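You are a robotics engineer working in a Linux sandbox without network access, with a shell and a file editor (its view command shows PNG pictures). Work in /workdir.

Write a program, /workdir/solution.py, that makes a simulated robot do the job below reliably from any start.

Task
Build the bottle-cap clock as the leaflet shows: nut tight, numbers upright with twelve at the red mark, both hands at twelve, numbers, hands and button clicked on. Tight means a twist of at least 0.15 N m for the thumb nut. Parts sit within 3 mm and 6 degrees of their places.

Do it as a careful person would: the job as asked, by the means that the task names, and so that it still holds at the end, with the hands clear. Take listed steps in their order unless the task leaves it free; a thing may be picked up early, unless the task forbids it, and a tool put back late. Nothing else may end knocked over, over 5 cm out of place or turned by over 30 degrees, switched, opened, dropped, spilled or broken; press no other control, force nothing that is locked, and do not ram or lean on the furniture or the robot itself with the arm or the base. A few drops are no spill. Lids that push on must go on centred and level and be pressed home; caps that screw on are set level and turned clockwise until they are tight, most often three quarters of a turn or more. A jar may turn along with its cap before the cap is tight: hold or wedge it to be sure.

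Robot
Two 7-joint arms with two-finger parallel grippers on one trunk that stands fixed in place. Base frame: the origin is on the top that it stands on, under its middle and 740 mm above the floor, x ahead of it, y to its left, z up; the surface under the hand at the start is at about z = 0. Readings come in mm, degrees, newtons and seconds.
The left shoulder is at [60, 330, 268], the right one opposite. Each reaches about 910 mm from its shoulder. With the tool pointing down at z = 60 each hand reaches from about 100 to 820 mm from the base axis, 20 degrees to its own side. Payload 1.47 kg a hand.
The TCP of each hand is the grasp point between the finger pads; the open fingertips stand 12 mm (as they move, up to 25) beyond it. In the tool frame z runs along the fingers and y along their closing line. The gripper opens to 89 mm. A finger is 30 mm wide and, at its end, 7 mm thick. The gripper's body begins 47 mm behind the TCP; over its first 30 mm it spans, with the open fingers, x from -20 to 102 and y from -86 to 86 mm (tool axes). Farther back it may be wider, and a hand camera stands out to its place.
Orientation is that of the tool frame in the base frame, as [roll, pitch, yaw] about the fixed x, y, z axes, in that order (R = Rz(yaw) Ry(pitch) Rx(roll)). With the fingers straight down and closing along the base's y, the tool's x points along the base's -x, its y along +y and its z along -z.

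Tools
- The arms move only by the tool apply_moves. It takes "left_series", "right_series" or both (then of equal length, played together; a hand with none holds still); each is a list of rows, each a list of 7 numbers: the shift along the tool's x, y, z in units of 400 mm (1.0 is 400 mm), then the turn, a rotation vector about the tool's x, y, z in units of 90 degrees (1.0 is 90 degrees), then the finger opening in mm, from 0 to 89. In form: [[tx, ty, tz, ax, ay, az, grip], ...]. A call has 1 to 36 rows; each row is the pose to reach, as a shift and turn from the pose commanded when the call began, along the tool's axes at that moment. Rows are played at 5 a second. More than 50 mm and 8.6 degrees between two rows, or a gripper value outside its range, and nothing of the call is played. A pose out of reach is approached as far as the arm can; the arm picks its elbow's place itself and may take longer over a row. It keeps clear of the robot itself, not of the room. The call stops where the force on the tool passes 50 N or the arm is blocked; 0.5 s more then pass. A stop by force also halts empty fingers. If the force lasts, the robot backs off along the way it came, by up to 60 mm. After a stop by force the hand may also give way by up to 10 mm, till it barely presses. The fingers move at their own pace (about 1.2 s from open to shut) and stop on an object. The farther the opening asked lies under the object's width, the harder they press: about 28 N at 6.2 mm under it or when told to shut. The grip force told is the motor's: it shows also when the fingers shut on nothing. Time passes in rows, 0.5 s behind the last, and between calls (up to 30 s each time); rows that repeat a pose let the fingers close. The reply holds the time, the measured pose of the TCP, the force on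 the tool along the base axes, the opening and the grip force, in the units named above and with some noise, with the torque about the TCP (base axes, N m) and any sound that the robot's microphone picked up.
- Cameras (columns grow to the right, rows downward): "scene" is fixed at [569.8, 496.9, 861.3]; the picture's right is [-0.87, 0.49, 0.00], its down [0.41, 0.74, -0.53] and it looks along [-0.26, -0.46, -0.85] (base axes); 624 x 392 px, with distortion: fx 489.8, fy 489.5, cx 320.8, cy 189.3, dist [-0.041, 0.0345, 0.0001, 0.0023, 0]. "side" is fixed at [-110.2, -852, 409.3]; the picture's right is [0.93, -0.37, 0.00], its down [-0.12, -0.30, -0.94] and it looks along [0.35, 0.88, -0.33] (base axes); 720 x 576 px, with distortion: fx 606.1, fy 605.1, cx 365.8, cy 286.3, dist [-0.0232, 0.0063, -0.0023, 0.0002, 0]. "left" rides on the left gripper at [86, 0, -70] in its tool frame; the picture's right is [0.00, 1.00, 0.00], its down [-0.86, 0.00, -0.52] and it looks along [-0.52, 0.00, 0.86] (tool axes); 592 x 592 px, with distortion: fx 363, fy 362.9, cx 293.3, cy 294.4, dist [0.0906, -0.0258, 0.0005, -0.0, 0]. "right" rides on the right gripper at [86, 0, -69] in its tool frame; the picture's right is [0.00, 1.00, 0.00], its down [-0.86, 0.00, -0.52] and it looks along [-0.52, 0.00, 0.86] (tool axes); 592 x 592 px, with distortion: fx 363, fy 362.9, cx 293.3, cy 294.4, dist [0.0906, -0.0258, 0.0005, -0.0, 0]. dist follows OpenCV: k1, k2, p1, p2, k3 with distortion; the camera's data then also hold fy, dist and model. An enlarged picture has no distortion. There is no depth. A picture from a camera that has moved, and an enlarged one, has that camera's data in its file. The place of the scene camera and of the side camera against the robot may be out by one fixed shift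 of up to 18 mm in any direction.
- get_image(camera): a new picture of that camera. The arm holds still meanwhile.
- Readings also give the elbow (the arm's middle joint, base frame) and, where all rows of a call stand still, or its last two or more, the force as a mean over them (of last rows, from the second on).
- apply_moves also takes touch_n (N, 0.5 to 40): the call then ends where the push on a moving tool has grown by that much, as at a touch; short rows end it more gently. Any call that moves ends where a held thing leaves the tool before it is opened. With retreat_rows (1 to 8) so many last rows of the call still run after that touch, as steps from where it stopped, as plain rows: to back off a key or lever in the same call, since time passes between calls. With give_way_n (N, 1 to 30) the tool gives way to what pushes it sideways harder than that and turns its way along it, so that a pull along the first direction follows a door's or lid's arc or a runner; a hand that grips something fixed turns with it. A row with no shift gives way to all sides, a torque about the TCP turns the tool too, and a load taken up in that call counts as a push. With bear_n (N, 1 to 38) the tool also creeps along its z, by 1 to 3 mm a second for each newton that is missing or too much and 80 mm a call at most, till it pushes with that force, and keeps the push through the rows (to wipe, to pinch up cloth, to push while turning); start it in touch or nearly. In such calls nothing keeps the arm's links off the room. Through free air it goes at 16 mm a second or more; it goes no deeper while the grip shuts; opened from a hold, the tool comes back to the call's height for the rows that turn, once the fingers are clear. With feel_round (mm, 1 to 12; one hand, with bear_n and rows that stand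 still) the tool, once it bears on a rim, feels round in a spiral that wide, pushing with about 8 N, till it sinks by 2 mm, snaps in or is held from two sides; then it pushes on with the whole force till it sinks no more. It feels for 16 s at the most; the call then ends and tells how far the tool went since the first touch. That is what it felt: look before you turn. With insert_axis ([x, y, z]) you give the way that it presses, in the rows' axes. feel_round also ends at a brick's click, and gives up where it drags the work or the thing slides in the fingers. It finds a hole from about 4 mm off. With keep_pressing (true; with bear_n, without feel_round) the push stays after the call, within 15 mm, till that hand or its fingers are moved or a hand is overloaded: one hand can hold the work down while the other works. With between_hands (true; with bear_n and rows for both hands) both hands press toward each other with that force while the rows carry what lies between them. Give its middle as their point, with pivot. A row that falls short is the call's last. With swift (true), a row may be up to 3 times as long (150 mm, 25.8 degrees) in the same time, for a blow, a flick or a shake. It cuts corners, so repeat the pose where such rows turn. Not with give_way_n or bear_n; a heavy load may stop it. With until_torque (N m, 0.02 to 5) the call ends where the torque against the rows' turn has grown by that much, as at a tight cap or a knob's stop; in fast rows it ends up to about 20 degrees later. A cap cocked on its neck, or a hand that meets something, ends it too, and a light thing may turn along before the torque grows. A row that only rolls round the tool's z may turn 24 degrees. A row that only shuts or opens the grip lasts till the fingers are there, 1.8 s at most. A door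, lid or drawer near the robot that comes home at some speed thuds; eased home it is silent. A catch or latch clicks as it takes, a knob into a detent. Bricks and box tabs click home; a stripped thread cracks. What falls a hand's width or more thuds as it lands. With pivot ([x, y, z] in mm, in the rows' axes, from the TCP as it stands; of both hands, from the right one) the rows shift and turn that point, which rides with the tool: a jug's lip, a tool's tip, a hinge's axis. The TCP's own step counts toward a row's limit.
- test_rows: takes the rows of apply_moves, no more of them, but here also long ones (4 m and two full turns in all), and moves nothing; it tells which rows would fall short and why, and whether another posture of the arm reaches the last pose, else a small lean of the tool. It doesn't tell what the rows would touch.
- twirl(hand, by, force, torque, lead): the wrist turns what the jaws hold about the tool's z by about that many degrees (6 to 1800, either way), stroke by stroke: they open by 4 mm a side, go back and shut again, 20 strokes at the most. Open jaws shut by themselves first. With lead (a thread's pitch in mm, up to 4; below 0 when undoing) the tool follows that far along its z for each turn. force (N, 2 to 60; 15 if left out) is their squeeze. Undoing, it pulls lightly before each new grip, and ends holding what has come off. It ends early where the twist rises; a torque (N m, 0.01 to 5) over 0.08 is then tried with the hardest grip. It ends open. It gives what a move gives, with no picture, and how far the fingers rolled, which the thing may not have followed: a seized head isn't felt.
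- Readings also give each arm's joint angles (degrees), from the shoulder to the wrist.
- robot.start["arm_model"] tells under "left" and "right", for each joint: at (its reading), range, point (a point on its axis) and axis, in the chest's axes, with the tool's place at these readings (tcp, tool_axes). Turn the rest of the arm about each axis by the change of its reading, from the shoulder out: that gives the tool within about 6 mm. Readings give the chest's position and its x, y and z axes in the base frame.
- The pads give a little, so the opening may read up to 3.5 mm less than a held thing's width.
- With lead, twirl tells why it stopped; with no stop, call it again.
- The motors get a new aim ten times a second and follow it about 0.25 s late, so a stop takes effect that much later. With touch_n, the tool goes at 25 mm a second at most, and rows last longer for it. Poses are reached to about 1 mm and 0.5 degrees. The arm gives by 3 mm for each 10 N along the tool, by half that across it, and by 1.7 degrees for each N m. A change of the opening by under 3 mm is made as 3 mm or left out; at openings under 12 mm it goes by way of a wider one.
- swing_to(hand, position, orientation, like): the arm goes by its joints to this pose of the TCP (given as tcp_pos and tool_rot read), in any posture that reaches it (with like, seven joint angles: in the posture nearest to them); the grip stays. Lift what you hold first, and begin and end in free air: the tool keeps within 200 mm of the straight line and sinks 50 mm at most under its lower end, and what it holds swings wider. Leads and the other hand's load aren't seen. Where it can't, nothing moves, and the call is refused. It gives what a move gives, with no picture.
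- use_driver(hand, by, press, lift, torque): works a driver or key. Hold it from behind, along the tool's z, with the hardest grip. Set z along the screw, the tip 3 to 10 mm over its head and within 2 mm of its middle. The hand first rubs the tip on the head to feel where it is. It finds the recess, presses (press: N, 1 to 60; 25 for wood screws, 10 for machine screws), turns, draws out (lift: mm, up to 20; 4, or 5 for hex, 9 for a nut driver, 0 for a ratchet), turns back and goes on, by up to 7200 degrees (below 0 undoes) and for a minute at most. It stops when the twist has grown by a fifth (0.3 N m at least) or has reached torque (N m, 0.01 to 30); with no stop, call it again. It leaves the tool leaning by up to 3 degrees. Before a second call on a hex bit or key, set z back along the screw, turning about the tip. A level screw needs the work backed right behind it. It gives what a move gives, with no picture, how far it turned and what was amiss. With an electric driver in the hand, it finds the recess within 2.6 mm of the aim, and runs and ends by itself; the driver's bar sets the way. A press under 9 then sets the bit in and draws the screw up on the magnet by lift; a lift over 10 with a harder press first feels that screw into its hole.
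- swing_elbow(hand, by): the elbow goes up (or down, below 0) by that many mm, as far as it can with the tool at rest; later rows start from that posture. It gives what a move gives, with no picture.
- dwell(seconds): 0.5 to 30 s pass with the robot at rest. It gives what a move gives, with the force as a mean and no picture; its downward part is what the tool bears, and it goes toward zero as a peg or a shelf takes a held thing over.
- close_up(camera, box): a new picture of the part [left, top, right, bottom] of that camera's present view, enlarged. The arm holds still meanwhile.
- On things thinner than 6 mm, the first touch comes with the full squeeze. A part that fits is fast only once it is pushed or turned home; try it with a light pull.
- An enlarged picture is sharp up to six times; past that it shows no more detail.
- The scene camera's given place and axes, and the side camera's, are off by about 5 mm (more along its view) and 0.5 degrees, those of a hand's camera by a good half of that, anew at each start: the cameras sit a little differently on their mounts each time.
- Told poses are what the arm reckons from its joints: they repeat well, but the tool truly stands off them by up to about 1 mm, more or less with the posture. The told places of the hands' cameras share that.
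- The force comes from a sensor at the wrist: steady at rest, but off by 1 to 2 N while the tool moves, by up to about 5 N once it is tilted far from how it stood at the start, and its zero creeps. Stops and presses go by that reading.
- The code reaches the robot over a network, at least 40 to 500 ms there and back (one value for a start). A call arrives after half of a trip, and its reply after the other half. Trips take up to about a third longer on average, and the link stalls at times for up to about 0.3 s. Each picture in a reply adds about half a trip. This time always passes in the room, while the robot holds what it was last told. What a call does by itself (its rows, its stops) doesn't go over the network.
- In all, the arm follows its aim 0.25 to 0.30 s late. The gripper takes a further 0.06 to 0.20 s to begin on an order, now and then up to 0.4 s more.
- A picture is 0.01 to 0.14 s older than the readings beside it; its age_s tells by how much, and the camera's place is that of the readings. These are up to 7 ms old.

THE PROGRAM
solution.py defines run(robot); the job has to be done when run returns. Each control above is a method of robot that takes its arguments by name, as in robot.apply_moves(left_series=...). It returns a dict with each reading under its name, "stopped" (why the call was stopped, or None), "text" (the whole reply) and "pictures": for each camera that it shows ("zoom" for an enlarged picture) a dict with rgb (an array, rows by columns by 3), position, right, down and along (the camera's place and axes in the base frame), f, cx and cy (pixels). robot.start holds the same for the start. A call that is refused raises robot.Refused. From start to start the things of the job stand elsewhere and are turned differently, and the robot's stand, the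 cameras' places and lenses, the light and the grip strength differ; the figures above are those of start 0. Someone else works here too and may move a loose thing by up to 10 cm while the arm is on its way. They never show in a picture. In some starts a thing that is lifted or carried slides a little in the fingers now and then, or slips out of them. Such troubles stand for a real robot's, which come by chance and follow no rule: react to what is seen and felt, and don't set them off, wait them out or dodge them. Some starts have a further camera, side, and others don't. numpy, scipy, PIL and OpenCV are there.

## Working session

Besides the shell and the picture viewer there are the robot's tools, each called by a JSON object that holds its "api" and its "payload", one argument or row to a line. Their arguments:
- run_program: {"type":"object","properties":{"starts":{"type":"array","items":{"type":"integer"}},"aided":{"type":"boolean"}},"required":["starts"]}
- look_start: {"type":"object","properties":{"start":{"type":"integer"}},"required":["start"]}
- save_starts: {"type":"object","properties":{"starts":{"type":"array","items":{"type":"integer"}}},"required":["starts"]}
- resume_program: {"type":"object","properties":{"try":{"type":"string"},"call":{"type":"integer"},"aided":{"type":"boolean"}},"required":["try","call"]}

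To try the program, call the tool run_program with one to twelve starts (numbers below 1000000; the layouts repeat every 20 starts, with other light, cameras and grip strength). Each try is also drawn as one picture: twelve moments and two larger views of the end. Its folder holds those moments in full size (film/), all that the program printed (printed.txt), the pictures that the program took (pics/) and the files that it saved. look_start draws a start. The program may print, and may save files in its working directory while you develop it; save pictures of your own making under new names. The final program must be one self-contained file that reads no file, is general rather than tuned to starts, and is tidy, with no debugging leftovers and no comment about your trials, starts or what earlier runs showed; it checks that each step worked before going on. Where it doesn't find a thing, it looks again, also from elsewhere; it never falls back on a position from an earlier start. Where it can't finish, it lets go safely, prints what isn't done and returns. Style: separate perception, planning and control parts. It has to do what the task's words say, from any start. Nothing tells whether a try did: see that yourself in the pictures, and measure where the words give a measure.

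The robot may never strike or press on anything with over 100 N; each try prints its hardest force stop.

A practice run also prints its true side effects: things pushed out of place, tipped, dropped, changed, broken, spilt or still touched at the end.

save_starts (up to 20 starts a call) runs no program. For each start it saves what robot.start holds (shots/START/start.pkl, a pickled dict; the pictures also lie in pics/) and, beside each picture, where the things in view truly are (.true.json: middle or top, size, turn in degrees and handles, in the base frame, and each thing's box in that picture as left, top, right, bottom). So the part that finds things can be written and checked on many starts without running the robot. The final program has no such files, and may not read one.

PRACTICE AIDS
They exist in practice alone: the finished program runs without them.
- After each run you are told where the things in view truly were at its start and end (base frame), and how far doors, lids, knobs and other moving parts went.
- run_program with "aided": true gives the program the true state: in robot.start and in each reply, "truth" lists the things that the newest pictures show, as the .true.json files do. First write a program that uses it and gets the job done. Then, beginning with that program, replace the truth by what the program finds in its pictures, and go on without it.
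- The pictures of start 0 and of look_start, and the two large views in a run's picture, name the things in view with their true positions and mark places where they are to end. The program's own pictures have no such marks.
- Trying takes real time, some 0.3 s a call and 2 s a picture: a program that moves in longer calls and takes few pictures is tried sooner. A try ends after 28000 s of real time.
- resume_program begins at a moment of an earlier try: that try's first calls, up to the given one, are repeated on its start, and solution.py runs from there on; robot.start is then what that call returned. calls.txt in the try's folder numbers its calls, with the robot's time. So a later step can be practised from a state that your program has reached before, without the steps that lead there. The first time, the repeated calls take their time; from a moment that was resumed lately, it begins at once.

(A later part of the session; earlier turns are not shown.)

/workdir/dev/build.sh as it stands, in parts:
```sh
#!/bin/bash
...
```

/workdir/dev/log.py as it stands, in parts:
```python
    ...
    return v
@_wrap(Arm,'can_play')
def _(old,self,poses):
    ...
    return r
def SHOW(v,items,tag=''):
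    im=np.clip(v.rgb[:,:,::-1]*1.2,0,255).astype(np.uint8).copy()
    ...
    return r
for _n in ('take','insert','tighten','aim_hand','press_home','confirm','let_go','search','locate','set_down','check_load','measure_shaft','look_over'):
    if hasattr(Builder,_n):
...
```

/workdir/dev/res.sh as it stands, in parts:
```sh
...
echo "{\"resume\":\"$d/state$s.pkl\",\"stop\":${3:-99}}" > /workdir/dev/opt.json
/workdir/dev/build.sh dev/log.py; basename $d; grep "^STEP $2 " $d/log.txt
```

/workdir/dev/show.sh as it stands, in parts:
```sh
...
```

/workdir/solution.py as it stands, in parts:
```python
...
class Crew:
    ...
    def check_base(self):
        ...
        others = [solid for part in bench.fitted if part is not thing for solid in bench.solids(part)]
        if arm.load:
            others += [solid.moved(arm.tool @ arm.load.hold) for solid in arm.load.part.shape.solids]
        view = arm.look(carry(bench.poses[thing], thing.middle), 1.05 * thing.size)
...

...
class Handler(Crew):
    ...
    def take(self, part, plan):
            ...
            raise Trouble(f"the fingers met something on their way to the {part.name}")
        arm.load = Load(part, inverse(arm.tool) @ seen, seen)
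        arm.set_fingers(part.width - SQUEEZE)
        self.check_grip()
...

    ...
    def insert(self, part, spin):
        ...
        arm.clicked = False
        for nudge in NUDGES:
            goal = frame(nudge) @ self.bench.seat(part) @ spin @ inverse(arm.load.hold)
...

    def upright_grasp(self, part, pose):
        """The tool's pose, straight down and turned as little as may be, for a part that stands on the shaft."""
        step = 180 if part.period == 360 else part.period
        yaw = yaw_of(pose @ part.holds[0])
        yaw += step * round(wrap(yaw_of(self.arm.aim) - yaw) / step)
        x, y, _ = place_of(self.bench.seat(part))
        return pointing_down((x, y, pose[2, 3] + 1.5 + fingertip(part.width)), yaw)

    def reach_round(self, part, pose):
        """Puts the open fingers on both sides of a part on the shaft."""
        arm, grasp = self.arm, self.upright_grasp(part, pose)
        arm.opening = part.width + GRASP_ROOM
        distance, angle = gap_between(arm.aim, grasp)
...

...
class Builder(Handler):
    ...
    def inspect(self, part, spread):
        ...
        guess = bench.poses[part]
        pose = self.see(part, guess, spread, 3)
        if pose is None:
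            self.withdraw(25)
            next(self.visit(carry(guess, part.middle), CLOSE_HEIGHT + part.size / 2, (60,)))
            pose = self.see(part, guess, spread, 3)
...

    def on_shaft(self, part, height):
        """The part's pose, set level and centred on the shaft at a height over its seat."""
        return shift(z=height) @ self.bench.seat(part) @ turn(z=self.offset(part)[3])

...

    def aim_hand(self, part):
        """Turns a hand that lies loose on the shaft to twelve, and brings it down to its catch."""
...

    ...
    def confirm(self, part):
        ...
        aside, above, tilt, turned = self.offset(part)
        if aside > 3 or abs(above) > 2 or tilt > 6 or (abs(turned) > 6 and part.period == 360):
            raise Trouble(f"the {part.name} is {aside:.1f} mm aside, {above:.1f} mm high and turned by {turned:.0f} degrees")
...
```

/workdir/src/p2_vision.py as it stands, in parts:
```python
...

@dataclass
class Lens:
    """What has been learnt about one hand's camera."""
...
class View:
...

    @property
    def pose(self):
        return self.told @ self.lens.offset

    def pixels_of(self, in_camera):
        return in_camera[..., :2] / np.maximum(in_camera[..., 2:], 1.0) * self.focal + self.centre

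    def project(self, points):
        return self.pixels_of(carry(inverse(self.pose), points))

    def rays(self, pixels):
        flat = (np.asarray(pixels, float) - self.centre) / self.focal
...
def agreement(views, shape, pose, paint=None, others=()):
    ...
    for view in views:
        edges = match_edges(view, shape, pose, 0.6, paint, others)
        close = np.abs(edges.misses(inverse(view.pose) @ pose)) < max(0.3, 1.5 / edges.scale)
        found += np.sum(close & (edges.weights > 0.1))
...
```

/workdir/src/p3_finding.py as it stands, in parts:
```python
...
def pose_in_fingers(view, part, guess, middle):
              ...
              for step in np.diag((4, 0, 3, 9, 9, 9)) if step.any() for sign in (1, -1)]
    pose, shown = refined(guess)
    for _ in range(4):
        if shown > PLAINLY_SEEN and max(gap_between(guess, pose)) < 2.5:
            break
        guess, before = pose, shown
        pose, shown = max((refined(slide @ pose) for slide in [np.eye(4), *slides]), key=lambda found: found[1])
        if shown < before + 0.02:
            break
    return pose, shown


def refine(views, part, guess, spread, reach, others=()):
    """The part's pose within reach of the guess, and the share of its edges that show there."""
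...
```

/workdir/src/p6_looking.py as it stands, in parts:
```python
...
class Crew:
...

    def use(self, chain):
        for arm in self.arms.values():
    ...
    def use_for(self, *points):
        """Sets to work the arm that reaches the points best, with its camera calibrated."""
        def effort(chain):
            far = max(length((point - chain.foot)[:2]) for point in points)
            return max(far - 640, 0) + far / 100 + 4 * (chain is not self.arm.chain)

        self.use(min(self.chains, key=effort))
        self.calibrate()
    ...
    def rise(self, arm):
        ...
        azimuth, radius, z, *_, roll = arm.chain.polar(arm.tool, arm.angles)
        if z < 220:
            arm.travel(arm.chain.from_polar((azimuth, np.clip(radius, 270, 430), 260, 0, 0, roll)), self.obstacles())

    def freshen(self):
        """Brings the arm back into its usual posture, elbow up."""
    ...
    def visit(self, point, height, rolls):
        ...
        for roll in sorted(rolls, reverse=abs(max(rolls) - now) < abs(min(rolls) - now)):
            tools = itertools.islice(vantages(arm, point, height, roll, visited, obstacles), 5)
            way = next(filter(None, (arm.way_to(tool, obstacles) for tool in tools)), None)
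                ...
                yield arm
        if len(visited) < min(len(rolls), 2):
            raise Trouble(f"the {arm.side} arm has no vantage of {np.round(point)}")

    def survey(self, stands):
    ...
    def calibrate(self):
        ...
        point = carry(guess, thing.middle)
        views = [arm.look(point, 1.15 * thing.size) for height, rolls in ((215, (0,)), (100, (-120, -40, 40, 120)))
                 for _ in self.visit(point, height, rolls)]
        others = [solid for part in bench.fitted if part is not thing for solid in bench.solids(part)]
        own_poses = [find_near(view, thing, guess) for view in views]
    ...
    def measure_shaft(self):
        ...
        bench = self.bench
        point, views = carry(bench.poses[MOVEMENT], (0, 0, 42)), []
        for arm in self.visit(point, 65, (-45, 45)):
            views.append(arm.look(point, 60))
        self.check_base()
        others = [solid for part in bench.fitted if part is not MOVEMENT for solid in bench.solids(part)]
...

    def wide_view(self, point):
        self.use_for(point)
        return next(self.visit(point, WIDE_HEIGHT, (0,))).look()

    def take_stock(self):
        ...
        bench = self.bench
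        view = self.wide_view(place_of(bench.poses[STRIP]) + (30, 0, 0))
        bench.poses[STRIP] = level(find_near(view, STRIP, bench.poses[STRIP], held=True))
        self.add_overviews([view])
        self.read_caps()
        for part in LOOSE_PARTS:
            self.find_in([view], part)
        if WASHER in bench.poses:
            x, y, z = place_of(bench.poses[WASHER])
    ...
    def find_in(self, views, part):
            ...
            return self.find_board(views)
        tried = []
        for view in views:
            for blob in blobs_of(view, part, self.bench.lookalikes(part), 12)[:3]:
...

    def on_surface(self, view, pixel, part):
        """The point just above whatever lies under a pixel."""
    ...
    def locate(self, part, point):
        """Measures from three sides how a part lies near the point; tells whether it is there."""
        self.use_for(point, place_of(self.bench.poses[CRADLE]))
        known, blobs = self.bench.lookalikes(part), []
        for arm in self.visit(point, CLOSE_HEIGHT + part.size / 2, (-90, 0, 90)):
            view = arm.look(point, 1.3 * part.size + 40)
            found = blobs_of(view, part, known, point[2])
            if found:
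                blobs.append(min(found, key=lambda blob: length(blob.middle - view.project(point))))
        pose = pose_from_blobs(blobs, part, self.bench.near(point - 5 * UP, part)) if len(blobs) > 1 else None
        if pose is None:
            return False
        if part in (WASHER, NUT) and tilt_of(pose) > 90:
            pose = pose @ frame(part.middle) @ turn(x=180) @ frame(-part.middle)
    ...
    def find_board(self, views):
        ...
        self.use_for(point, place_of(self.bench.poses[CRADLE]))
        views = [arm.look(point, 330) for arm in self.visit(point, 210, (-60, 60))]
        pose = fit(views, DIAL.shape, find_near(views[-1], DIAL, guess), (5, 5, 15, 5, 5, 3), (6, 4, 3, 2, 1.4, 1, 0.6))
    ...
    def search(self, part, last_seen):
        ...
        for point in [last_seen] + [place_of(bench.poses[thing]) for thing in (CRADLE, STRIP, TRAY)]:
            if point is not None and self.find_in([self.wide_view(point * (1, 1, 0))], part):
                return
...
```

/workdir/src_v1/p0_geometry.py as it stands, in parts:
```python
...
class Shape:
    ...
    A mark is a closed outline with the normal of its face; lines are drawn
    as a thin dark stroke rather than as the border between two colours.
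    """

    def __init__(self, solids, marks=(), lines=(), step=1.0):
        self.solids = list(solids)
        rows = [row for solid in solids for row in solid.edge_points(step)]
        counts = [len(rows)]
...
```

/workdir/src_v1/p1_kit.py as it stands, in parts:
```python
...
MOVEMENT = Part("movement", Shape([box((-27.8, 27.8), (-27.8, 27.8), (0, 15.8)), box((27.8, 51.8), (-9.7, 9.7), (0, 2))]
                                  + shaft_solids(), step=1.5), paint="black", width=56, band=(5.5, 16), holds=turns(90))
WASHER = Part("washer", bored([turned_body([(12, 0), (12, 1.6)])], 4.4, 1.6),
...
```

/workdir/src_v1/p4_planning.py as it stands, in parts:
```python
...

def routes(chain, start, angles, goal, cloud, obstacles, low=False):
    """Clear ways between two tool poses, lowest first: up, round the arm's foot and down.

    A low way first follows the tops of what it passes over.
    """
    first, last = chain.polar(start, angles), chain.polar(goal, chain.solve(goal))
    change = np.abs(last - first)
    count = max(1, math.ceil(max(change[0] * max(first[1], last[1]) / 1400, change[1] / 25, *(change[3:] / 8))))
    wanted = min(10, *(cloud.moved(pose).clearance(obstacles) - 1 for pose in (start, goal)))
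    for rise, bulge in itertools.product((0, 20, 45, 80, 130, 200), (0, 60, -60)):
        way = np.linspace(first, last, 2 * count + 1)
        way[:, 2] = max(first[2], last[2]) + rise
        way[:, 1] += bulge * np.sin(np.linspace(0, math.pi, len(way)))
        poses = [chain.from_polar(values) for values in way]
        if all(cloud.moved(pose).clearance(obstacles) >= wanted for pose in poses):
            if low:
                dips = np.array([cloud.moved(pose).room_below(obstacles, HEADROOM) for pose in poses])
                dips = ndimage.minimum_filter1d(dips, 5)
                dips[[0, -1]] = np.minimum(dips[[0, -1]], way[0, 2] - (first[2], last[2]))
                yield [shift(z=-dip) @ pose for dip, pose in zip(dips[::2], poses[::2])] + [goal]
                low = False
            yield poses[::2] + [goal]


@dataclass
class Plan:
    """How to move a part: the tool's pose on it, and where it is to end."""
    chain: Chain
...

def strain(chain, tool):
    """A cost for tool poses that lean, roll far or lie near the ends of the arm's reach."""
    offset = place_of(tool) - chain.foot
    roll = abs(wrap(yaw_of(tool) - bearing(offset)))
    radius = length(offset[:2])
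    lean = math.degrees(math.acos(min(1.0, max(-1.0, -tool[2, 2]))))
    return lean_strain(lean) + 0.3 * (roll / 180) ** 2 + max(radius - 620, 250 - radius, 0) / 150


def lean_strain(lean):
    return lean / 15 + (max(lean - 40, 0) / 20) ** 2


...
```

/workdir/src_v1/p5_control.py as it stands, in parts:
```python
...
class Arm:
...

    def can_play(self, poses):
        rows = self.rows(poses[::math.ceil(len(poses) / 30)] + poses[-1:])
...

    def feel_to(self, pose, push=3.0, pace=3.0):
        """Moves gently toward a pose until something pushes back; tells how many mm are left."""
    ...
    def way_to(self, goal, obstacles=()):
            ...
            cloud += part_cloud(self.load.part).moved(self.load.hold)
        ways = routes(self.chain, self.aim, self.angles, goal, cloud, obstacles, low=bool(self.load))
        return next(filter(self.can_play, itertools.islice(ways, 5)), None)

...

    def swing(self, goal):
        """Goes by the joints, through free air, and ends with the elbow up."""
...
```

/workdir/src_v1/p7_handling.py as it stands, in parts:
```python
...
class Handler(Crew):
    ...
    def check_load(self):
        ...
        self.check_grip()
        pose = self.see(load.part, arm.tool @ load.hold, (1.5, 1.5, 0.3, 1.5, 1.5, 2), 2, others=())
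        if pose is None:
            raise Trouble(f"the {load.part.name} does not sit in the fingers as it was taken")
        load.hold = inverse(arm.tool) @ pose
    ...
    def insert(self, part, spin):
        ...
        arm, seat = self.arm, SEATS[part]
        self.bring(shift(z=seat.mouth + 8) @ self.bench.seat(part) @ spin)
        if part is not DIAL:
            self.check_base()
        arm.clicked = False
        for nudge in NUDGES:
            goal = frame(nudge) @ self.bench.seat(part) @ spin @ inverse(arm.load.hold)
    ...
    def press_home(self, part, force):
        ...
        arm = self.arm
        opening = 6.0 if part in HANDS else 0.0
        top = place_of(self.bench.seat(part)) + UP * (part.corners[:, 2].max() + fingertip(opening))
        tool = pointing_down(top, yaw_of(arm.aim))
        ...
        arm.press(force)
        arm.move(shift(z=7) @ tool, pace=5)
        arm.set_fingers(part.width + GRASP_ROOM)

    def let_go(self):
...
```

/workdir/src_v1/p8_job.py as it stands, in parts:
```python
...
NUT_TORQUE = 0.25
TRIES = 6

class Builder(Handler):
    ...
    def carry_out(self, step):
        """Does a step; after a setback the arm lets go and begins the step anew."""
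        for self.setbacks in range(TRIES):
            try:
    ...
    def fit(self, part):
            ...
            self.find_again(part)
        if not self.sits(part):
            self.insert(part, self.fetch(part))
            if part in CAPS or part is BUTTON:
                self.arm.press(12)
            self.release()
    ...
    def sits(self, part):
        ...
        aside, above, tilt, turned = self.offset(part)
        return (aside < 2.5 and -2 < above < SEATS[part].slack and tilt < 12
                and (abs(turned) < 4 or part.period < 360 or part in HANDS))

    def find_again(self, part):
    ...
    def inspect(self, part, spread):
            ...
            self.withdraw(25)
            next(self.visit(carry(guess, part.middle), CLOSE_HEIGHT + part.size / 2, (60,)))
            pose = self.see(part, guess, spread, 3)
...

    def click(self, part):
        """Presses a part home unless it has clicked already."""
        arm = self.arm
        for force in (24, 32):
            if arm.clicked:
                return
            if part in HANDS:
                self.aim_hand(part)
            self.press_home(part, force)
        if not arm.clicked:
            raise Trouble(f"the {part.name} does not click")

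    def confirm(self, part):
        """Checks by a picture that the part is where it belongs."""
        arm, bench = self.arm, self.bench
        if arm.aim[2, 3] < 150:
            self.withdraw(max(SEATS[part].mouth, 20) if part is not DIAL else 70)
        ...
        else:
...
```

View /workdir/tmp/s.png

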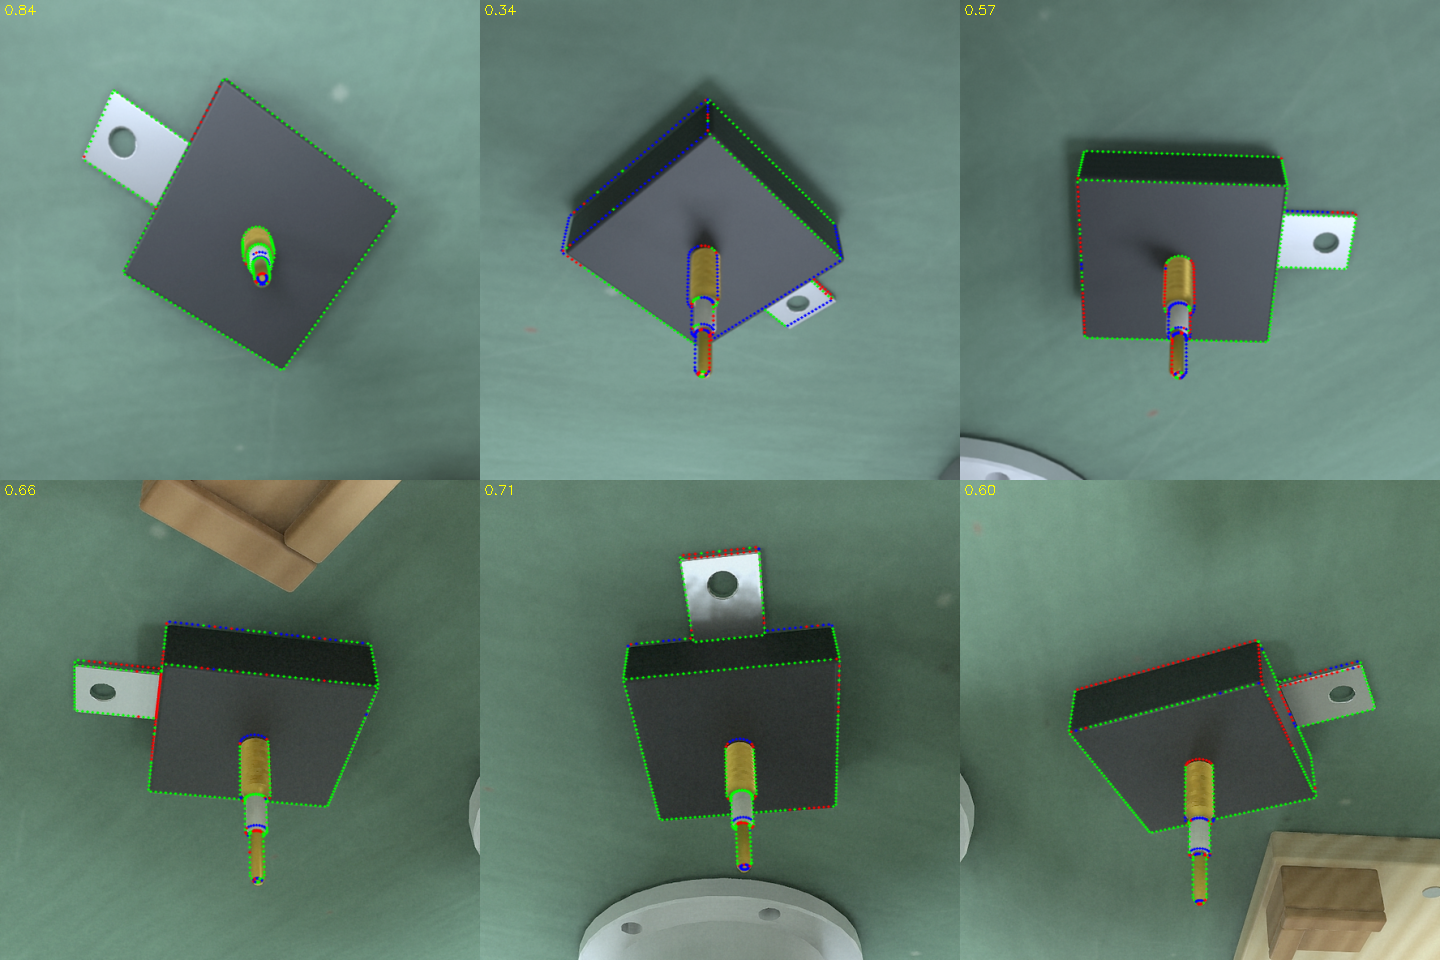

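```bash
cd /workdir && cat > dev/ed.py <<'E'
def sub(path,old,new,count=1):
    path='/workdir/src/'+[f for f in __import__('os').listdir('/workdir/src') if f.startswith(path)][0]
    s=open(path).read(); assert s.count(old)>=1,(path,old); assert count!=1 or s.count(old)==1,('ambiguous',path,old); open(path,'w').write(s.replace(old,new))
def between(path,start,end,new):
    path='/workdir/src/'+[f for f in __import__('os').listdir('/workdir/src') if f.startswith(path)][0]
    s=open(path).read(); assert s.count(start)==1,(start,s.count(start)); a=s.index(start); b=s.index(end,a+len(start)) if end else len(s); open(path,'w').write(s[:a]+new+s[b:])
E
python3 - <<'E'
import sys; sys.path.insert(0,'dev'); from ed import *
# shape tolerance
sub('p0','''    as a thin dark stroke rather than as the border between two colours.
''','''    as a thin dark stroke rather than as the border between two colours. The
    true edges lie within play of these.
''')
sub('p0','''lines=(), step=1.0):
        self.solids = list(solids)
''','''lines=(), step=1.0, play=0.3):
        self.solids, self.play = list(solids), play
''')
sub('p1','+ shaft_solids(), step=1.5), paint="black", width=56, band=(5.5, 16), holds=turns(90))','+ shaft_solids(), step=1.5, play=0.6),\n                paint="black", width=56, band=(5.5, 16), holds=turns(90))')
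sub('p2','''match_edges(view, shape, pose, 0.6, paint, others)
        close = np.abs(edges.misses(inverse(view.pose) @ pose)) < max(0.3, 1.5 / edges.scale)''','''match_edges(view, shape, pose, 2 * shape.play, paint, others)
        close = np.abs(edges.misses(inverse(view.pose) @ pose)) < max(shape.play, 1.5 / edges.scale)''')
# planning
between('p4','def routes(','@dataclass\nclass Plan','''def routes(chain, start, angles, goal, cloud, obstacles, low=False):
    """Clear ways between two tool poses, the low ones first: up, round the arm's foot and down.

    If low is asked for, the first way follows the tops of what it passes over.
    """
    first, last = chain.polar(start, angles), chain.polar(goal, chain.solve(goal))
    change = np.abs(last - first)
    count = max(1, math.ceil(max(change[0] * max(first[1], last[1]) / 1400, change[1] / 25, *(change[3:] / 8))))
    wanted = min(10, *(cloud.moved(pose).clearance(obstacles) - 1 for pose in (start, goal)))
    line, top = np.linspace(first, last, 2 * count + 1), max(first[2], last[2])
    heights = [np.minimum(line[:, 2] + 80, top), line[:, 2]] + [top + rise for rise in (0, 20, 45, 80, 130, 200)]
    for height, bulge in itertools.product(heights[0 if change[2] > 20 else 2:], (0, -60, 60)):
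        way = line.copy()
        way[:, 2] = height
        way[:, 1] += bulge * np.sin(np.linspace(0, math.pi, len(way)))
        poses = [chain.from_polar(values) for values in way]
        if all(cloud.moved(pose).clearance(obstacles) >= wanted for pose in poses):
            if low:
                dips = np.array([cloud.moved(pose).room_below(obstacles, HEADROOM) for pose in poses])
                dips = ndimage.minimum_filter1d(dips, 5)
                dips[[0, -1]] = np.minimum(dips, way[:, 2] - line[:, 2])[[0, -1]]
                yield [shift(z=-dip) @ pose for dip, pose in zip(dips[::2], poses[::2])] + [goal]
                low = False
            yield poses[::2] + [goal]


''')
between('p4','def strain(','def lean_strain','''def strain(chain, tool):
    """A cost for tool poses that lean, roll far, or lie near the ends of the arm's reach or near the other arm."""
    offset = place_of(tool) - chain.foot
    roll = abs(wrap(yaw_of(tool) - bearing(offset)))
    radius = length(offset[:2])
    lean = math.degrees(math.acos(min(1.0, max(-1.0, -tool[2, 2]))))
    from_other = length((place_of(tool) - 200 * tool[:3, 2] - chain.foot * (1, -1, 0))[:2])
    return (lean_strain(lean) + 0.3 * (roll / 180) ** 2 + max(radius - 620, 250 - radius, 0) / 150
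            + max(260 - from_other, 0) / 40)


''')
# control
between('p5','    def can_play(','    def feel_to(','''    def rehearse(self, poses):
        """What the robot says of a way through the poses, without moving."""
        reply = self.robot.test_rows(**self.rows(poses[::math.ceil(len(poses) / 30)] + poses[-1:]))
        self.listen(reply)
        return reply["text"]

    def follow(self, way, pace=40.0):
        """Moves along a way that should be free; tells whether the arm got to its end."""
        stopped = self.play(way, pace, rest=1)
        if stopped:
            raise Trouble(f"the {self.side} arm was {stopped.split(';')[0]}")
        return gap_between(self.tool, way[-1])[0] < 4

    def move(self, pose, pace=40.0):
        if not self.follow([pose], pace):
            raise Trouble(f"the {self.side} arm fell short of its goal")

''')
between('p5','        return next(filter(self.can_play','    def swing(','''        for way in itertools.islice(ways, 6):
            verdict = self.rehearse(way)
            if "fall short" not in verdict:
                return way
            if "no clear posture reaches the last pose" in verdict:
                break
        return None

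    def reach_any(self, goals, obstacles):
        """Goes to the first of the goals that the arm can get to; tells whether there was one."""
        ways = (self.way_to(goal, obstacles) for goal in goals)
        return any(way and self.follow(way) for way in ways)

    def travel(self, goal, obstacles):
        if not self.reach_any([goal, goal], obstacles):
            raise Trouble(f"the {self.side} arm found no clear way")

''')
# looking
between('p6','        def effort(chain):','        self.use(min(','''        def effort(chain):
            tools = [pointing_down(point, bearing(point - chain.foot)) for point in points]
            return sum(strain(chain, tool) for tool in tools) + 0.6 * (chain is not self.arm.chain)

''')
between('p6','        if z < 220:','    def freshen','''        stands = (azimuth, np.clip(radius, 270, 430)), (np.clip(azimuth, -45, 45), 300), (0, 350)
        goals = [arm.chain.from_polar((*stand, 260, 0, 0, roll)) for stand in stands]
        if z < 220 and not arm.reach_any(goals, self.obstacles()):
            raise Trouble(f"the {arm.side} arm found no clear way up")

''')
between('p6','            tools = itertools.islice(vantages','        if len(visited) <','''            if arm.reach_any(itertools.islice(vantages(arm, point, height, roll, visited, obstacles), 8), obstacles):
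                visited.append(arm.tool)
                yield arm
''')
between('p6','        tried = []\n','    def on_surface','''        blobs = [blob for view in views for blob in blobs_of(view, part, self.bench.lookalikes(part), 12)]
        tried = []
        for blob in sorted(blobs, key=lambda blob: -blob.merit):
            point = self.on_surface(blob.view, blob.middle, part)
            if blob.merit > 0.1 and len(tried) < 3 and all(length(point - other) > 25 for other in tried):
                tried.append(point)
                if self.locate(part, point):
                    return True
        return False

''')
between('p6','        self.use_for(point, place_of(self.bench.poses[CRADLE]))\n        known, blobs','        pose = pose_from_blobs','''        self.use_for(point, place_of(self.bench.poses[CRADLE]))
        known, blobs = self.bench.lookalikes(part), []
        for count, arm in enumerate(self.visit(point, CLOSE_HEIGHT + part.size / 2, (-90, 0, 90))):
            view = arm.look(point, 1.3 * part.size + 40)
            found = blobs_of(view, part, known, point[2])
            if found:
                blobs.append(min(found, key=lambda blob: length(blob.middle - view.project(point)) / view.scale(point)
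                                 + 30 * (1 - blob.merit)))
            elif count > len(blobs):
                break
''')
sub('p6','''        if len(visited) < min(len(rolls), 2):
            raise Trouble(f"the {arm.side} arm has no vantage of {np.round(point)}")
''','''
    def look_from(self, point, height, rolls, size=None):
        """Views of a point from as many sides as there are rolls, or from two at least."""
        views = [arm.look(point if size else None, size) for arm in self.visit(point, height, rolls)]
        if len(views) < min(len(rolls), 2):
            raise Trouble(f"the {self.arm.side} arm has no vantage of {np.round(point)}")
        return views

    def go_look(self, point, height, roll=0):
        """Takes the camera to one vantage of a point."""
        if not any(self.visit(point, height, (roll,))):
            raise Trouble(f"the {self.arm.side} arm has no vantage of {np.round(point)}")
''')
sub('p6','''        views = [arm.look(point, 1.15 * thing.size) for height, rolls in ((215, (0,)), (100, (-120, -40, 40, 120)))
                 for _ in self.visit(point, height, rolls)]
''','''        views = [view for height, rolls in ((215, (0,)), (100, (-120, -40, 40, 120)))
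                 for view in self.look_from(point, height, rolls, 1.15 * thing.size)]
''')
sub('p6','''        point, views = carry(bench.poses[MOVEMENT], (0, 0, 42)), []
        for arm in self.visit(point, 65, (-45, 45)):
            views.append(arm.look(point, 60))
''','''        views = self.look_from(carry(bench.poses[MOVEMENT], (0, 0, 42)), 65, (-45, 45), 60)
''')
sub('p6','''    def wide_view(self, point):
        self.use_for(point)
        return next(self.visit(point, WIDE_HEIGHT, (0,))).look()
''','''    def wide_views(self, point):
        """One wide view around a point, if an arm gets there."""
        self.use_for(point)
        return [arm.look() for arm in self.visit(point, WIDE_HEIGHT, (0,))]
''')
sub('p6','''        view = self.wide_view(place_of(bench.poses[STRIP]) + (30, 0, 0))
        bench.poses[STRIP] = level(find_near(view, STRIP, bench.poses[STRIP], held=True))
        self.add_overviews([view])
        self.read_caps()
        for part in LOOSE_PARTS:
            self.find_in([view], part)
''','''        views = self.wide_views(place_of(bench.poses[STRIP]) + (30, 0, 0))
        for view in views:
            bench.poses[STRIP] = level(find_near(view, STRIP, bench.poses[STRIP], held=True))
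        self.add_overviews(views)
        self.read_caps()
        for part in LOOSE_PARTS:
            self.find_in(views, part)
''')
sub('p6','self.find_in([self.wide_view(point * (1, 1, 0))], part)','self.find_in(self.wide_views(point * (1, 1, 0)), part)')
sub('p6','views = [arm.look(point, 330) for arm in self.visit(point, 210, (-60, 60))]','views = self.look_from(point, 210, (-60, 60), 330)')
sub('p8','next(self.visit(carry(guess, part.middle), CLOSE_HEIGHT + part.size / 2, (60,)))','self.go_look(carry(guess, part.middle), CLOSE_HEIGHT + part.size / 2, 60)')
sub('p8','next(self.visit(place_of(bench.poses[part]), CLOSE_HEIGHT, (0,)))','self.go_look(place_of(bench.poses[part]), CLOSE_HEIGHT)')
sub('p8','next(self.visit(carry(bench.poses[DIAL], DIAL.middle), 130, (0,)))','self.go_look(carry(bench.poses[DIAL], DIAL.middle), 130)')
# handling
between('p7','        pose = self.see(load.part, arm.tool @ load.hold','            raise Trouble(f"the {load.part.name} does not sit','''        guess = arm.tool @ load.hold
        view = arm.look(carry(guess, load.part.middle), 1.15 * load.part.size + 16)
        pose, shown = pose_in_fingers(view, load.part, guess, carry(arm.tool, (0, 0, fingertip(arm.width) - 3)))
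        if shown < WELL_SEEN:
''')
sub('p7','''        opening = 6.0 if part in HANDS else 0.0
''','''        opening = 7.5 if part in HANDS else 0.0
''')
sub('p7','''        arm.move(shift(z=7) @ tool, pace=5)
        arm.set_fingers(part.width + GRASP_ROOM)
''','''        arm.move(shift(z=2.5) @ arm.aim, pace=2.5)
        arm.set_fingers(part.width + GRASP_ROOM)
        arm.move(shift(z=7) @ tool, pace=5)
''')
s=open('dev/log.py').read()
a=s.index("@_wrap(Arm,'can_play')"); b=s.index('def SHOW')
s=s[:a]+'''@_wrap(Arm,'rehearse')
def _(old,self,poses):
    r=old(self,poses)
    if 'fall short' in r: L('    cannot play',P6(poses[-1]),re.sub(r'row [0-9, ]+ \\(|; it does with.*','',r.replace('\\n',' '))[:200])
    return r
@_wrap(_G,'pose_in_fingers')
def _(old,view,part,guess,middle):
    _QUIET[0]=1
    try: pose,shown=old(view,part,guess,middle)
    finally: _QUIET[0]=0
    d=six_of(inverse(view.tool)@pose@inverse(guess)@view.tool); m=carry(inverse(view.tool),middle)
    L('  held' if length(d[3:])<3.5 else '  SLID',part.name,'v',view.n,P6(pose),'tool d',np.r_[carry(motion(d),m)-m,d[3:]],'shown',shown)
    SHOW(view,[(part.shape,pose)]+([(part.label,pose)] if part.label else []))
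    return pose,shown
'''+s[b:]
open('dev/log.py','w').write(s)
E
cat > tmp/b4.py <<'E'
exec(open('dev/common.py').read())
import time
ims=[]
for n,part,g in ((103,CAPS[2],(262.67,99.09,51,-0.15)),(184,MINUTE_HAND,(345.7,100.2,78.8,0.2)),(111,CAPS[2],(263.1,99.6,50,0)),(24,MOVEMENT,(345.2,99.3,25,0)),(77,WASHER,(345.2,98.5,77.4,0)),(201,BUTTON,(346.5,99,78.5,0))):
    v=V('023_start24',n); t=time.time(); w=pickle.load(open(f'runs/023_start24/v{n:03d}.pkl','rb'))['w']
    guess=shift(*g[:3])@turn(z=g[3]); pose,sh=pose_in_fingers(v,part,guess,carry(v.tool,(0,0,fingertip(w)-3)))
    print(part.name,P6(pose),six_of(inverse(v.tool)@pose@inverse(guess)@v.tool)[3:],round(sh,2),round(time.time()-t,1))
    ims.append(overlay(v,[(part.shape,pose)]+([(part.label,pose)] if part.label else []),size=420))
tile(ims,3)
E
python3 tmp/b4.py
```

```text
cap 6 [263.32  98.35  51.72  -4.16  11.18] [-11.14  -0.84   4.51] 1.0 0.8
minute hand [346.74  99.21  80.09 -11.15   1.1 ] [-0.37 -1.01 11.34] 0.95 0.4
cap 6 [264.51 100.49  48.71   5.66   1.65] [ 1.63  0.22 -5.65] 1.0 0.8
movement [343.57  98.68  24.97  -1.3    0.66] [-0.13  0.54  1.35] 0.78 0.4
washer [344.5   98.03  77.41  -0.48   0.58] [ 0.07 -0.58  0.48] 0.95 0.0
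button [346.73  99.41  79.11   1.51   1.22] [ 1.07 -0.56 -1.51] 0.97 0.2
```

View /workdir/tmp/s.png

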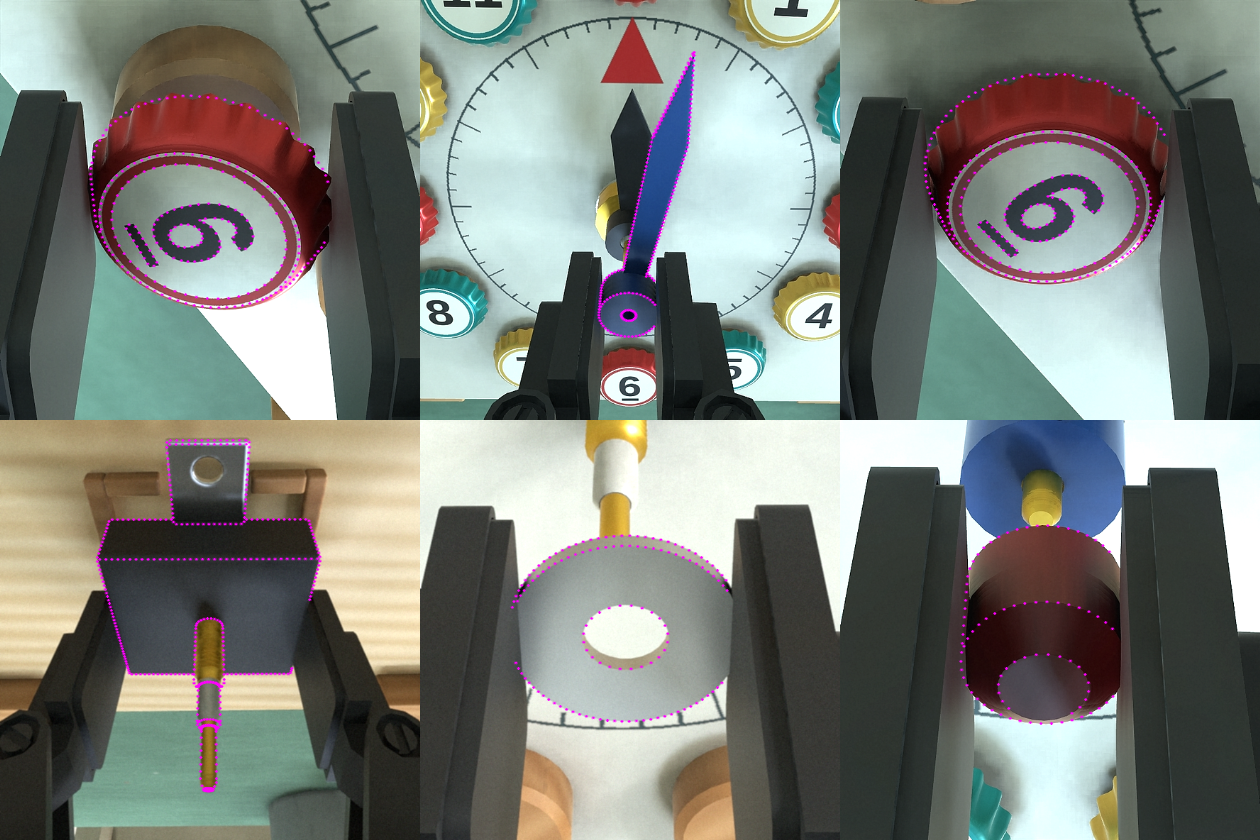

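```bash
cd /workdir && python3 - <<'E'
import sys; sys.path.insert(0,'dev'); from ed import *
between('p3','    pose, shown = refined(guess)\n','def refine(','''    pose, shown = refined(guess)
    for _ in range(4):
        if shown > PLAINLY_SEEN:
            break
        best = max((refined(slide @ pose) for slide in slides), key=lambda found: found[1])
        if best[1] < shown + 0.04:
            break
        pose, shown = best
    return refined(pose) if gap_between(guess, pose)[1] > 3 else (pose, shown)


''')
sub('p7','self.bring(shift(z=seat.mouth + 8) @ self.bench.seat(part) @ spin)','self.bring(shift(z=seat.mouth + 4 + part.size / 8) @ self.bench.seat(part) @ spin)')
sub('p5','low=bool(self.load))','low=bool(self.load) and self.load.part is not DIAL)')
sub('p7','''        arm.clicked = False
''','''        self.clicked = False
''')
sub('p6','''    def use(self, chain):''','''    @property
    def clicked(self):
        """Whether a click was heard since this was last unset."""
        return any(arm.clicked for arm in self.arms.values())

    @clicked.setter
    def clicked(self, value):
        for arm in self.arms.values():
            arm.clicked = value

    def use(self, chain):''')
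sub('p8','''        for self.setbacks in range(TRIES):''','''        self.clicked = False
        for self.setbacks in range(TRIES):''')
sub('p8','''        if not self.sits(part):
            self.insert(part, self.fetch(part))
            if part in CAPS or part is BUTTON:
''','''        if not self.sits(part):
            self.insert(part, self.fetch(part))
            if part is BUTTON:
''')
sub('p8','''        return (aside < 2.5 and -2 < above < SEATS[part].slack and tilt < 12
                and (abs(turned) < 4 or part.period < 360 or part in HANDS))
''','''        return (aside < 2.5 and -2 < above < SEATS[part].slack + 1.5 and tilt < 12
                and (abs(turned) < 3 or part not in (MOVEMENT, DIAL, *CAPS) or part in CAPS and self.clicked))
''')
between('p8','    def click(self, part):','    def confirm(','''    def click(self, part):
        """Makes sure that a part points the right way and presses it home, unless it has clicked already."""
        for force in (24, 32):
            if self.clicked:
                return
            if part in HANDS:
                self.aim_hand(part)
            elif part in CAPS:
                self.inspect(part, (1.5, 1.5, 1, 4, 4, 4))
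                if not self.sits(part):
                    raise Trouble(f"the {part.name} does not sit straight on its peg")
            self.press_home(part, force)
        if not self.clicked:
            raise Trouble(f"the {part.name} does not click")

''')
sub('p8','TRIES = 6','TRIES = 8')
E
cat > dev/exp_twist.py <<'E'

@_wrap(Builder,'steps')
def _(old,self):
    # experiment: twist a clicked cap in place
    def go():
        arm,bench=self.arm,self.bench; part=CAPS[1]
        def measure():
            p=self.see(part,bench.poses[part],(1.5,1.5,1,2,2,10),3); L('cap',P6(p)); self.check_base()
        plan=self.plan(part,fixed_targets(part,bench.seat(part)),3.5); arm=self.arm
        g=bench.poses[part]@plan.grasp; arm.opening=40
        arm.travel(shift(z=30)@g,self.obstacles()); measure()
        for by in (4,-10):
            arm.feel_to(g,TOUCH); arm.set_fingers(part.width-SQUEEZE)
            c=frame(place_of(g)); s=arm.aim
            for k in (0.5,1):
                arm.move(c@turn(z=by*k)@inverse(c)@s); L('torque',arm.reply[arm.side+'_torque'])
            arm.set_fingers(38); arm.move(shift(z=30)@g); measure()
    yield go
E
dev/res.sh 023_start24 8; dev/build.sh dev/log.py dev/exp_twist.py
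```

```text
2472 solution.py
023_start24
STEP 8 cap 6 after call 404 real 471
2490 solution.py
```

{"api": "resume_program", "payload": {
  "try": "023_start24",
  "call": 404
}}

```text
start 24: the program ran to its end; ended at 905 s after 26 calls; force stops 0; side effects: none; picture: runs/024_start24/film.png
truly, at the start (base frame, mm): clock movement middle [117.0, 47.0, 29.0], turned -154.0 degrees; clock face board middle [401.0, 387.0, 42.0], turned -114.0 degrees; steel washer middle [457.0, -112.0, 21.0], turned -81.0 degrees; number cap middle [156.0, -54.0, 26.0], turned -82.0 degrees; number cap middle [152.0, -106.0, 26.0], turned -119.0 degrees; number cap middle [149.0, -158.0, 26.0], turned -89.0 degrees; number cap middle [145.0, -210.0, 26.0], turned -64.0 degrees; number cap middle [207.0, -57.0, 26.0], turned -104.0 degrees; number cap middle [204.0, -109.0, 26.0], turned -76.0 degrees; number cap middle [201.0, -161.0, 26.0], turned -126.0 degrees; number cap middle [197.0, -213.0, 26.0], turned -86.0 degrees; number cap middle [259.0, -61.0, 26.0], turned -109.0 degrees; number cap middle [256.0, -113.0, 26.0], turned -70.0 degrees; number cap middle [252.0, -165.0, 26.0], turned -100.0 degrees; number cap middle [249.0, -216.0, 26.0], turned -59.0 degrees; thumb nut middle [520.0, -153.0, 15.0], turned -174.0 degrees
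truly, at the end (base frame, mm): clock movement middle [357.0, 100.0, 41.0], turned -90.0 degrees; clock face board middle [344.0, 99.0, 35.0], turned -90.0 degrees; steel washer middle [344.0, 100.0, 34.0], turned -67.0 degrees; number cap middle [156.0, -54.0, 26.0], turned -82.0 degrees; number cap middle [152.0, -106.0, 26.0], turned -119.0 degrees; number cap middle [149.0, -158.0, 26.0], turned -89.0 degrees; number cap middle [145.0, -210.0, 26.0], turned -64.0 degrees; number cap middle [207.0, -57.0, 26.0], turned -104.0 degrees; number cap middle [426.0, 99.0, 40.0], turned -90.0 degrees; number cap middle [201.0, -161.0, 26.0], turned -126.0 degrees; number cap middle [197.0, -213.0, 26.0], turned -86.0 degrees; number cap middle [344.0, 17.0, 40.0], turned -97.0 degrees; number cap middle [256.0, -113.0, 26.0], turned -70.0 degrees; number cap middle [252.0, -165.0, 26.0], turned -100.0 degrees; number cap middle [249.0, -216.0, 26.0], turned -59.0 degrees; thumb nut middle [345.0, 100.0, 39.0], turned -175.0 degrees
Not fitted: cap 6, cap 9, cap 1, cap 4, cap 7, cap 10, cap 2, cap 5, cap 8, cap 11, hour hand, minute hand, button.
```

```bash
cd /workdir && W=190 dev/show.sh 024; grep torque runs/024_start24/log.txt
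```

```text
  plan cap 3 R grasp [348.0, 20.7, 60.2, 44.9, 0.1] to [348.0, 20.4, 60.0, 44.9, 0.1] part [344.46, 16.88, 37.41, -0.15, 0.13] room 8.0 hold [-5.0, -0.0, 22.59] cpu 0.37
  refine cap 3 v [1] [344.67, 17.21, 37.34, 0.05, 0.11] d [0.21, 0.07, -0.24, 0.07, -0.03, 0.1] shown 1.0
cap [344.67, 17.21, 37.34, 0.05, 0.11]
  agree dial [2] [344.59, 99.14, 28.03, -0.13, 0.16] 0.93
torque [-0.02, -0.05, -0.03]
torque [-0.03, -0.06, -0.03]
  refine cap 3 v [3] [344.81, 16.32, 37.45, 3.97, 0.06] d [0.39, -1.06, 0.28, 0.02, 0.05, 4.0] shown 1.0
cap [344.81, 16.32, 37.45, 3.97, 0.06]
  agree dial [4] [344.19, 98.27, 28.21, 0.3, 0.19] 0.93
torque [-0.04, -0.06, 0.02]
torque [-0.06, -0.06, 0.03]
  refine cap 3 v [5] [344.38, 16.6, 37.4, -6.84, 0.1] d [-0.26, 0.09, 0.08, -0.03, 0.0, -7.23] shown 1.0
cap [344.38, 16.6, 37.4, -6.84, 0.1]
  agree dial [6] [344.02, 98.6, 28.24, 0.11, 0.2] 0.93
PRINT Not fitted: cap 6, cap 9, cap 1, cap 4, cap 7, cap 10, cap 2, cap 5, cap 8, cap 11, hour hand, minute hand, button.
real 461.07 calls 430 views 6
torque [-0.02, -0.05, -0.03]
torque [-0.03, -0.06, -0.03]
torque [-0.04, -0.06, 0.02]
torque [-0.06, -0.06, 0.03]
```

```bash
cd /workdir && python3 - <<'E'
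import sys; sys.path.insert(0,'dev'); from ed import *
between('p8','    def aim_hand(self, part):','    def confirm(','''    def aim(self, part):
        """Twists a cap or a hand in its seat until it points to twelve, and brings it down to its catch."""
        arm, bench = self.arm, self.bench
        for _ in range(5):
            self.inspect(part, (0.7, 0.7, 3, 4, 4, 6))
            if not self.sits(part):
                raise Trouble(f"the {part.name} does not sit in its place")
            _, above, _, turned = self.offset(part)
            if abs(turned) < 2.5 and above < 3.5:
                return
            pose = self.over_seat(part, above)
            self.reach_round(part, pose)
            grasp = inverse(pose) @ arm.aim
            arm.set_fingers(part.width - SQUEEZE)
            arm.move(pose @ turn(z=-turned) @ grasp, pace=2)
            arm.feel_to(bench.seat(part) @ grasp, TOUCH, pace=1.5)
            bench.poses[part] = arm.tool @ inverse(grasp)
            arm.set_fingers(part.width + GRASP_ROOM)
        raise Trouble(f"the {part.name} does not stay at twelve")

    def click(self, part):
        """Makes sure that a part points the right way and presses it home, unless it has clicked already."""
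        for force in (24, 32):
            if part is not BUTTON:
                self.aim(part)
            if not self.clicked:
                self.press_home(part, force)
            if self.clicked:
                return
        raise Trouble(f"the {part.name} does not click")

''')
sub('p8','on_shaft(','over_seat(',count=9)
sub('p8','"""The part\'s pose, set level and centred on the shaft at a height over its seat."""','"""The part\'s pose, set level and centred at a height over its seat."""')
sub('p8','''        return (aside < 2.5 and -2 < above < SEATS[part].slack + 1.5 and tilt < 12
                and (abs(turned) < 3 or part not in (MOVEMENT, DIAL, *CAPS) or part in CAPS and self.clicked))
''','''        most_turn = 4 if part in (MOVEMENT, DIAL) else 20 if part in CAPS else 180
        return aside < 2.5 and -2.5 < above < SEATS[part].slack + 1.5 and tilt < 12 and abs(turned) <= most_turn
''')
sub('p8','''        pose = self.see(part, guess, spread, 3)
        if pose is None:
            self.withdraw(25)
''','''        near = length(place_of(self.arm.tool) - place_of(guess)) < 130 + part.size / 2
        pose = self.see(part, guess, spread, 3) if near else None
        if pose is None:
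            self.withdraw(25 * near)
''')
sub('p8','(abs(turned) > 6 and part.period == 360)','(abs(turned) > 4 and part.period == 360)')
between('p7','    def upright_grasp(','    def reach_round(','''    def upright_grasp(self, part, pose):
        """The tool's pose, straight down and turned as little as may be, for a part in its seat.

        On a cap the fingers close toward the shaft, where there are no neighbours.
        """
        seat = self.bench.seat(part)
        step = 180 if part.period == 360 else part.period
        yaw = yaw_of(seat) + bearing(peg_place(part.number)) + 90 if part.number else yaw_of(pose @ part.holds[0])
        yaw += step * round(wrap(yaw_of(self.arm.aim) - yaw) / step)
        return pointing_down((*seat[:2, 3], pose[2, 3] + (0 if part.number else 1.5) + fingertip(part.width)), yaw)

''')
sub('p7','"""Puts the open fingers on both sides of a part on the shaft."""','"""Puts the open fingers on both sides of a part in its seat."""')
sub('p7','''        if arm.load:
            source = arm.load.source''','''        if arm.load and self.clicked:
            self.release()
        if arm.load:
            source = arm.load.source''')
sub('p7','''        arm.load = Load(part, inverse(arm.tool) @ seen, seen)
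''','''        arm.load, self.clicked = Load(part, inverse(arm.tool) @ seen, seen), False
''')
sub('p7','''        self.clicked = False
        for nudge''','''        for nudge''')
E
sed -i "s/'aim_hand'/'aim'/" dev/log.py; echo '{}' > dev/opt.json; dev/build.sh dev/log.py; grep -n "on_shaft\|aim_hand\|can_play\|wide_view(" solution.py
cat > dev/sum.sh <<'E'
#!/bin/bash
# sum.sh run : one line per notable event
for d in /workdir/runs/$1*; do echo "== $(basename $d) $(grep '^real' $d/log.txt | cut -c1-50) last: $(grep ^STEP $d/log.txt | tail -1 | cut -c1-28)"
awk '/^STEP/{s=$2" "$3" "$4} /PRINT|SLID|Traceback|Error|REFUSED|heard: [^s]|> search/{print "  ["s"] "$0}' $d/log.txt | grep -v 'search movement$\|search board$\|clock is built' | sed 's/ after\]/]/; s/PRINT //' | cut -c1-${W:-170} | uniq | head -${N:-14}; done
E
chmod +x dev/sum.sh
```

```text
2476 solution.py
```

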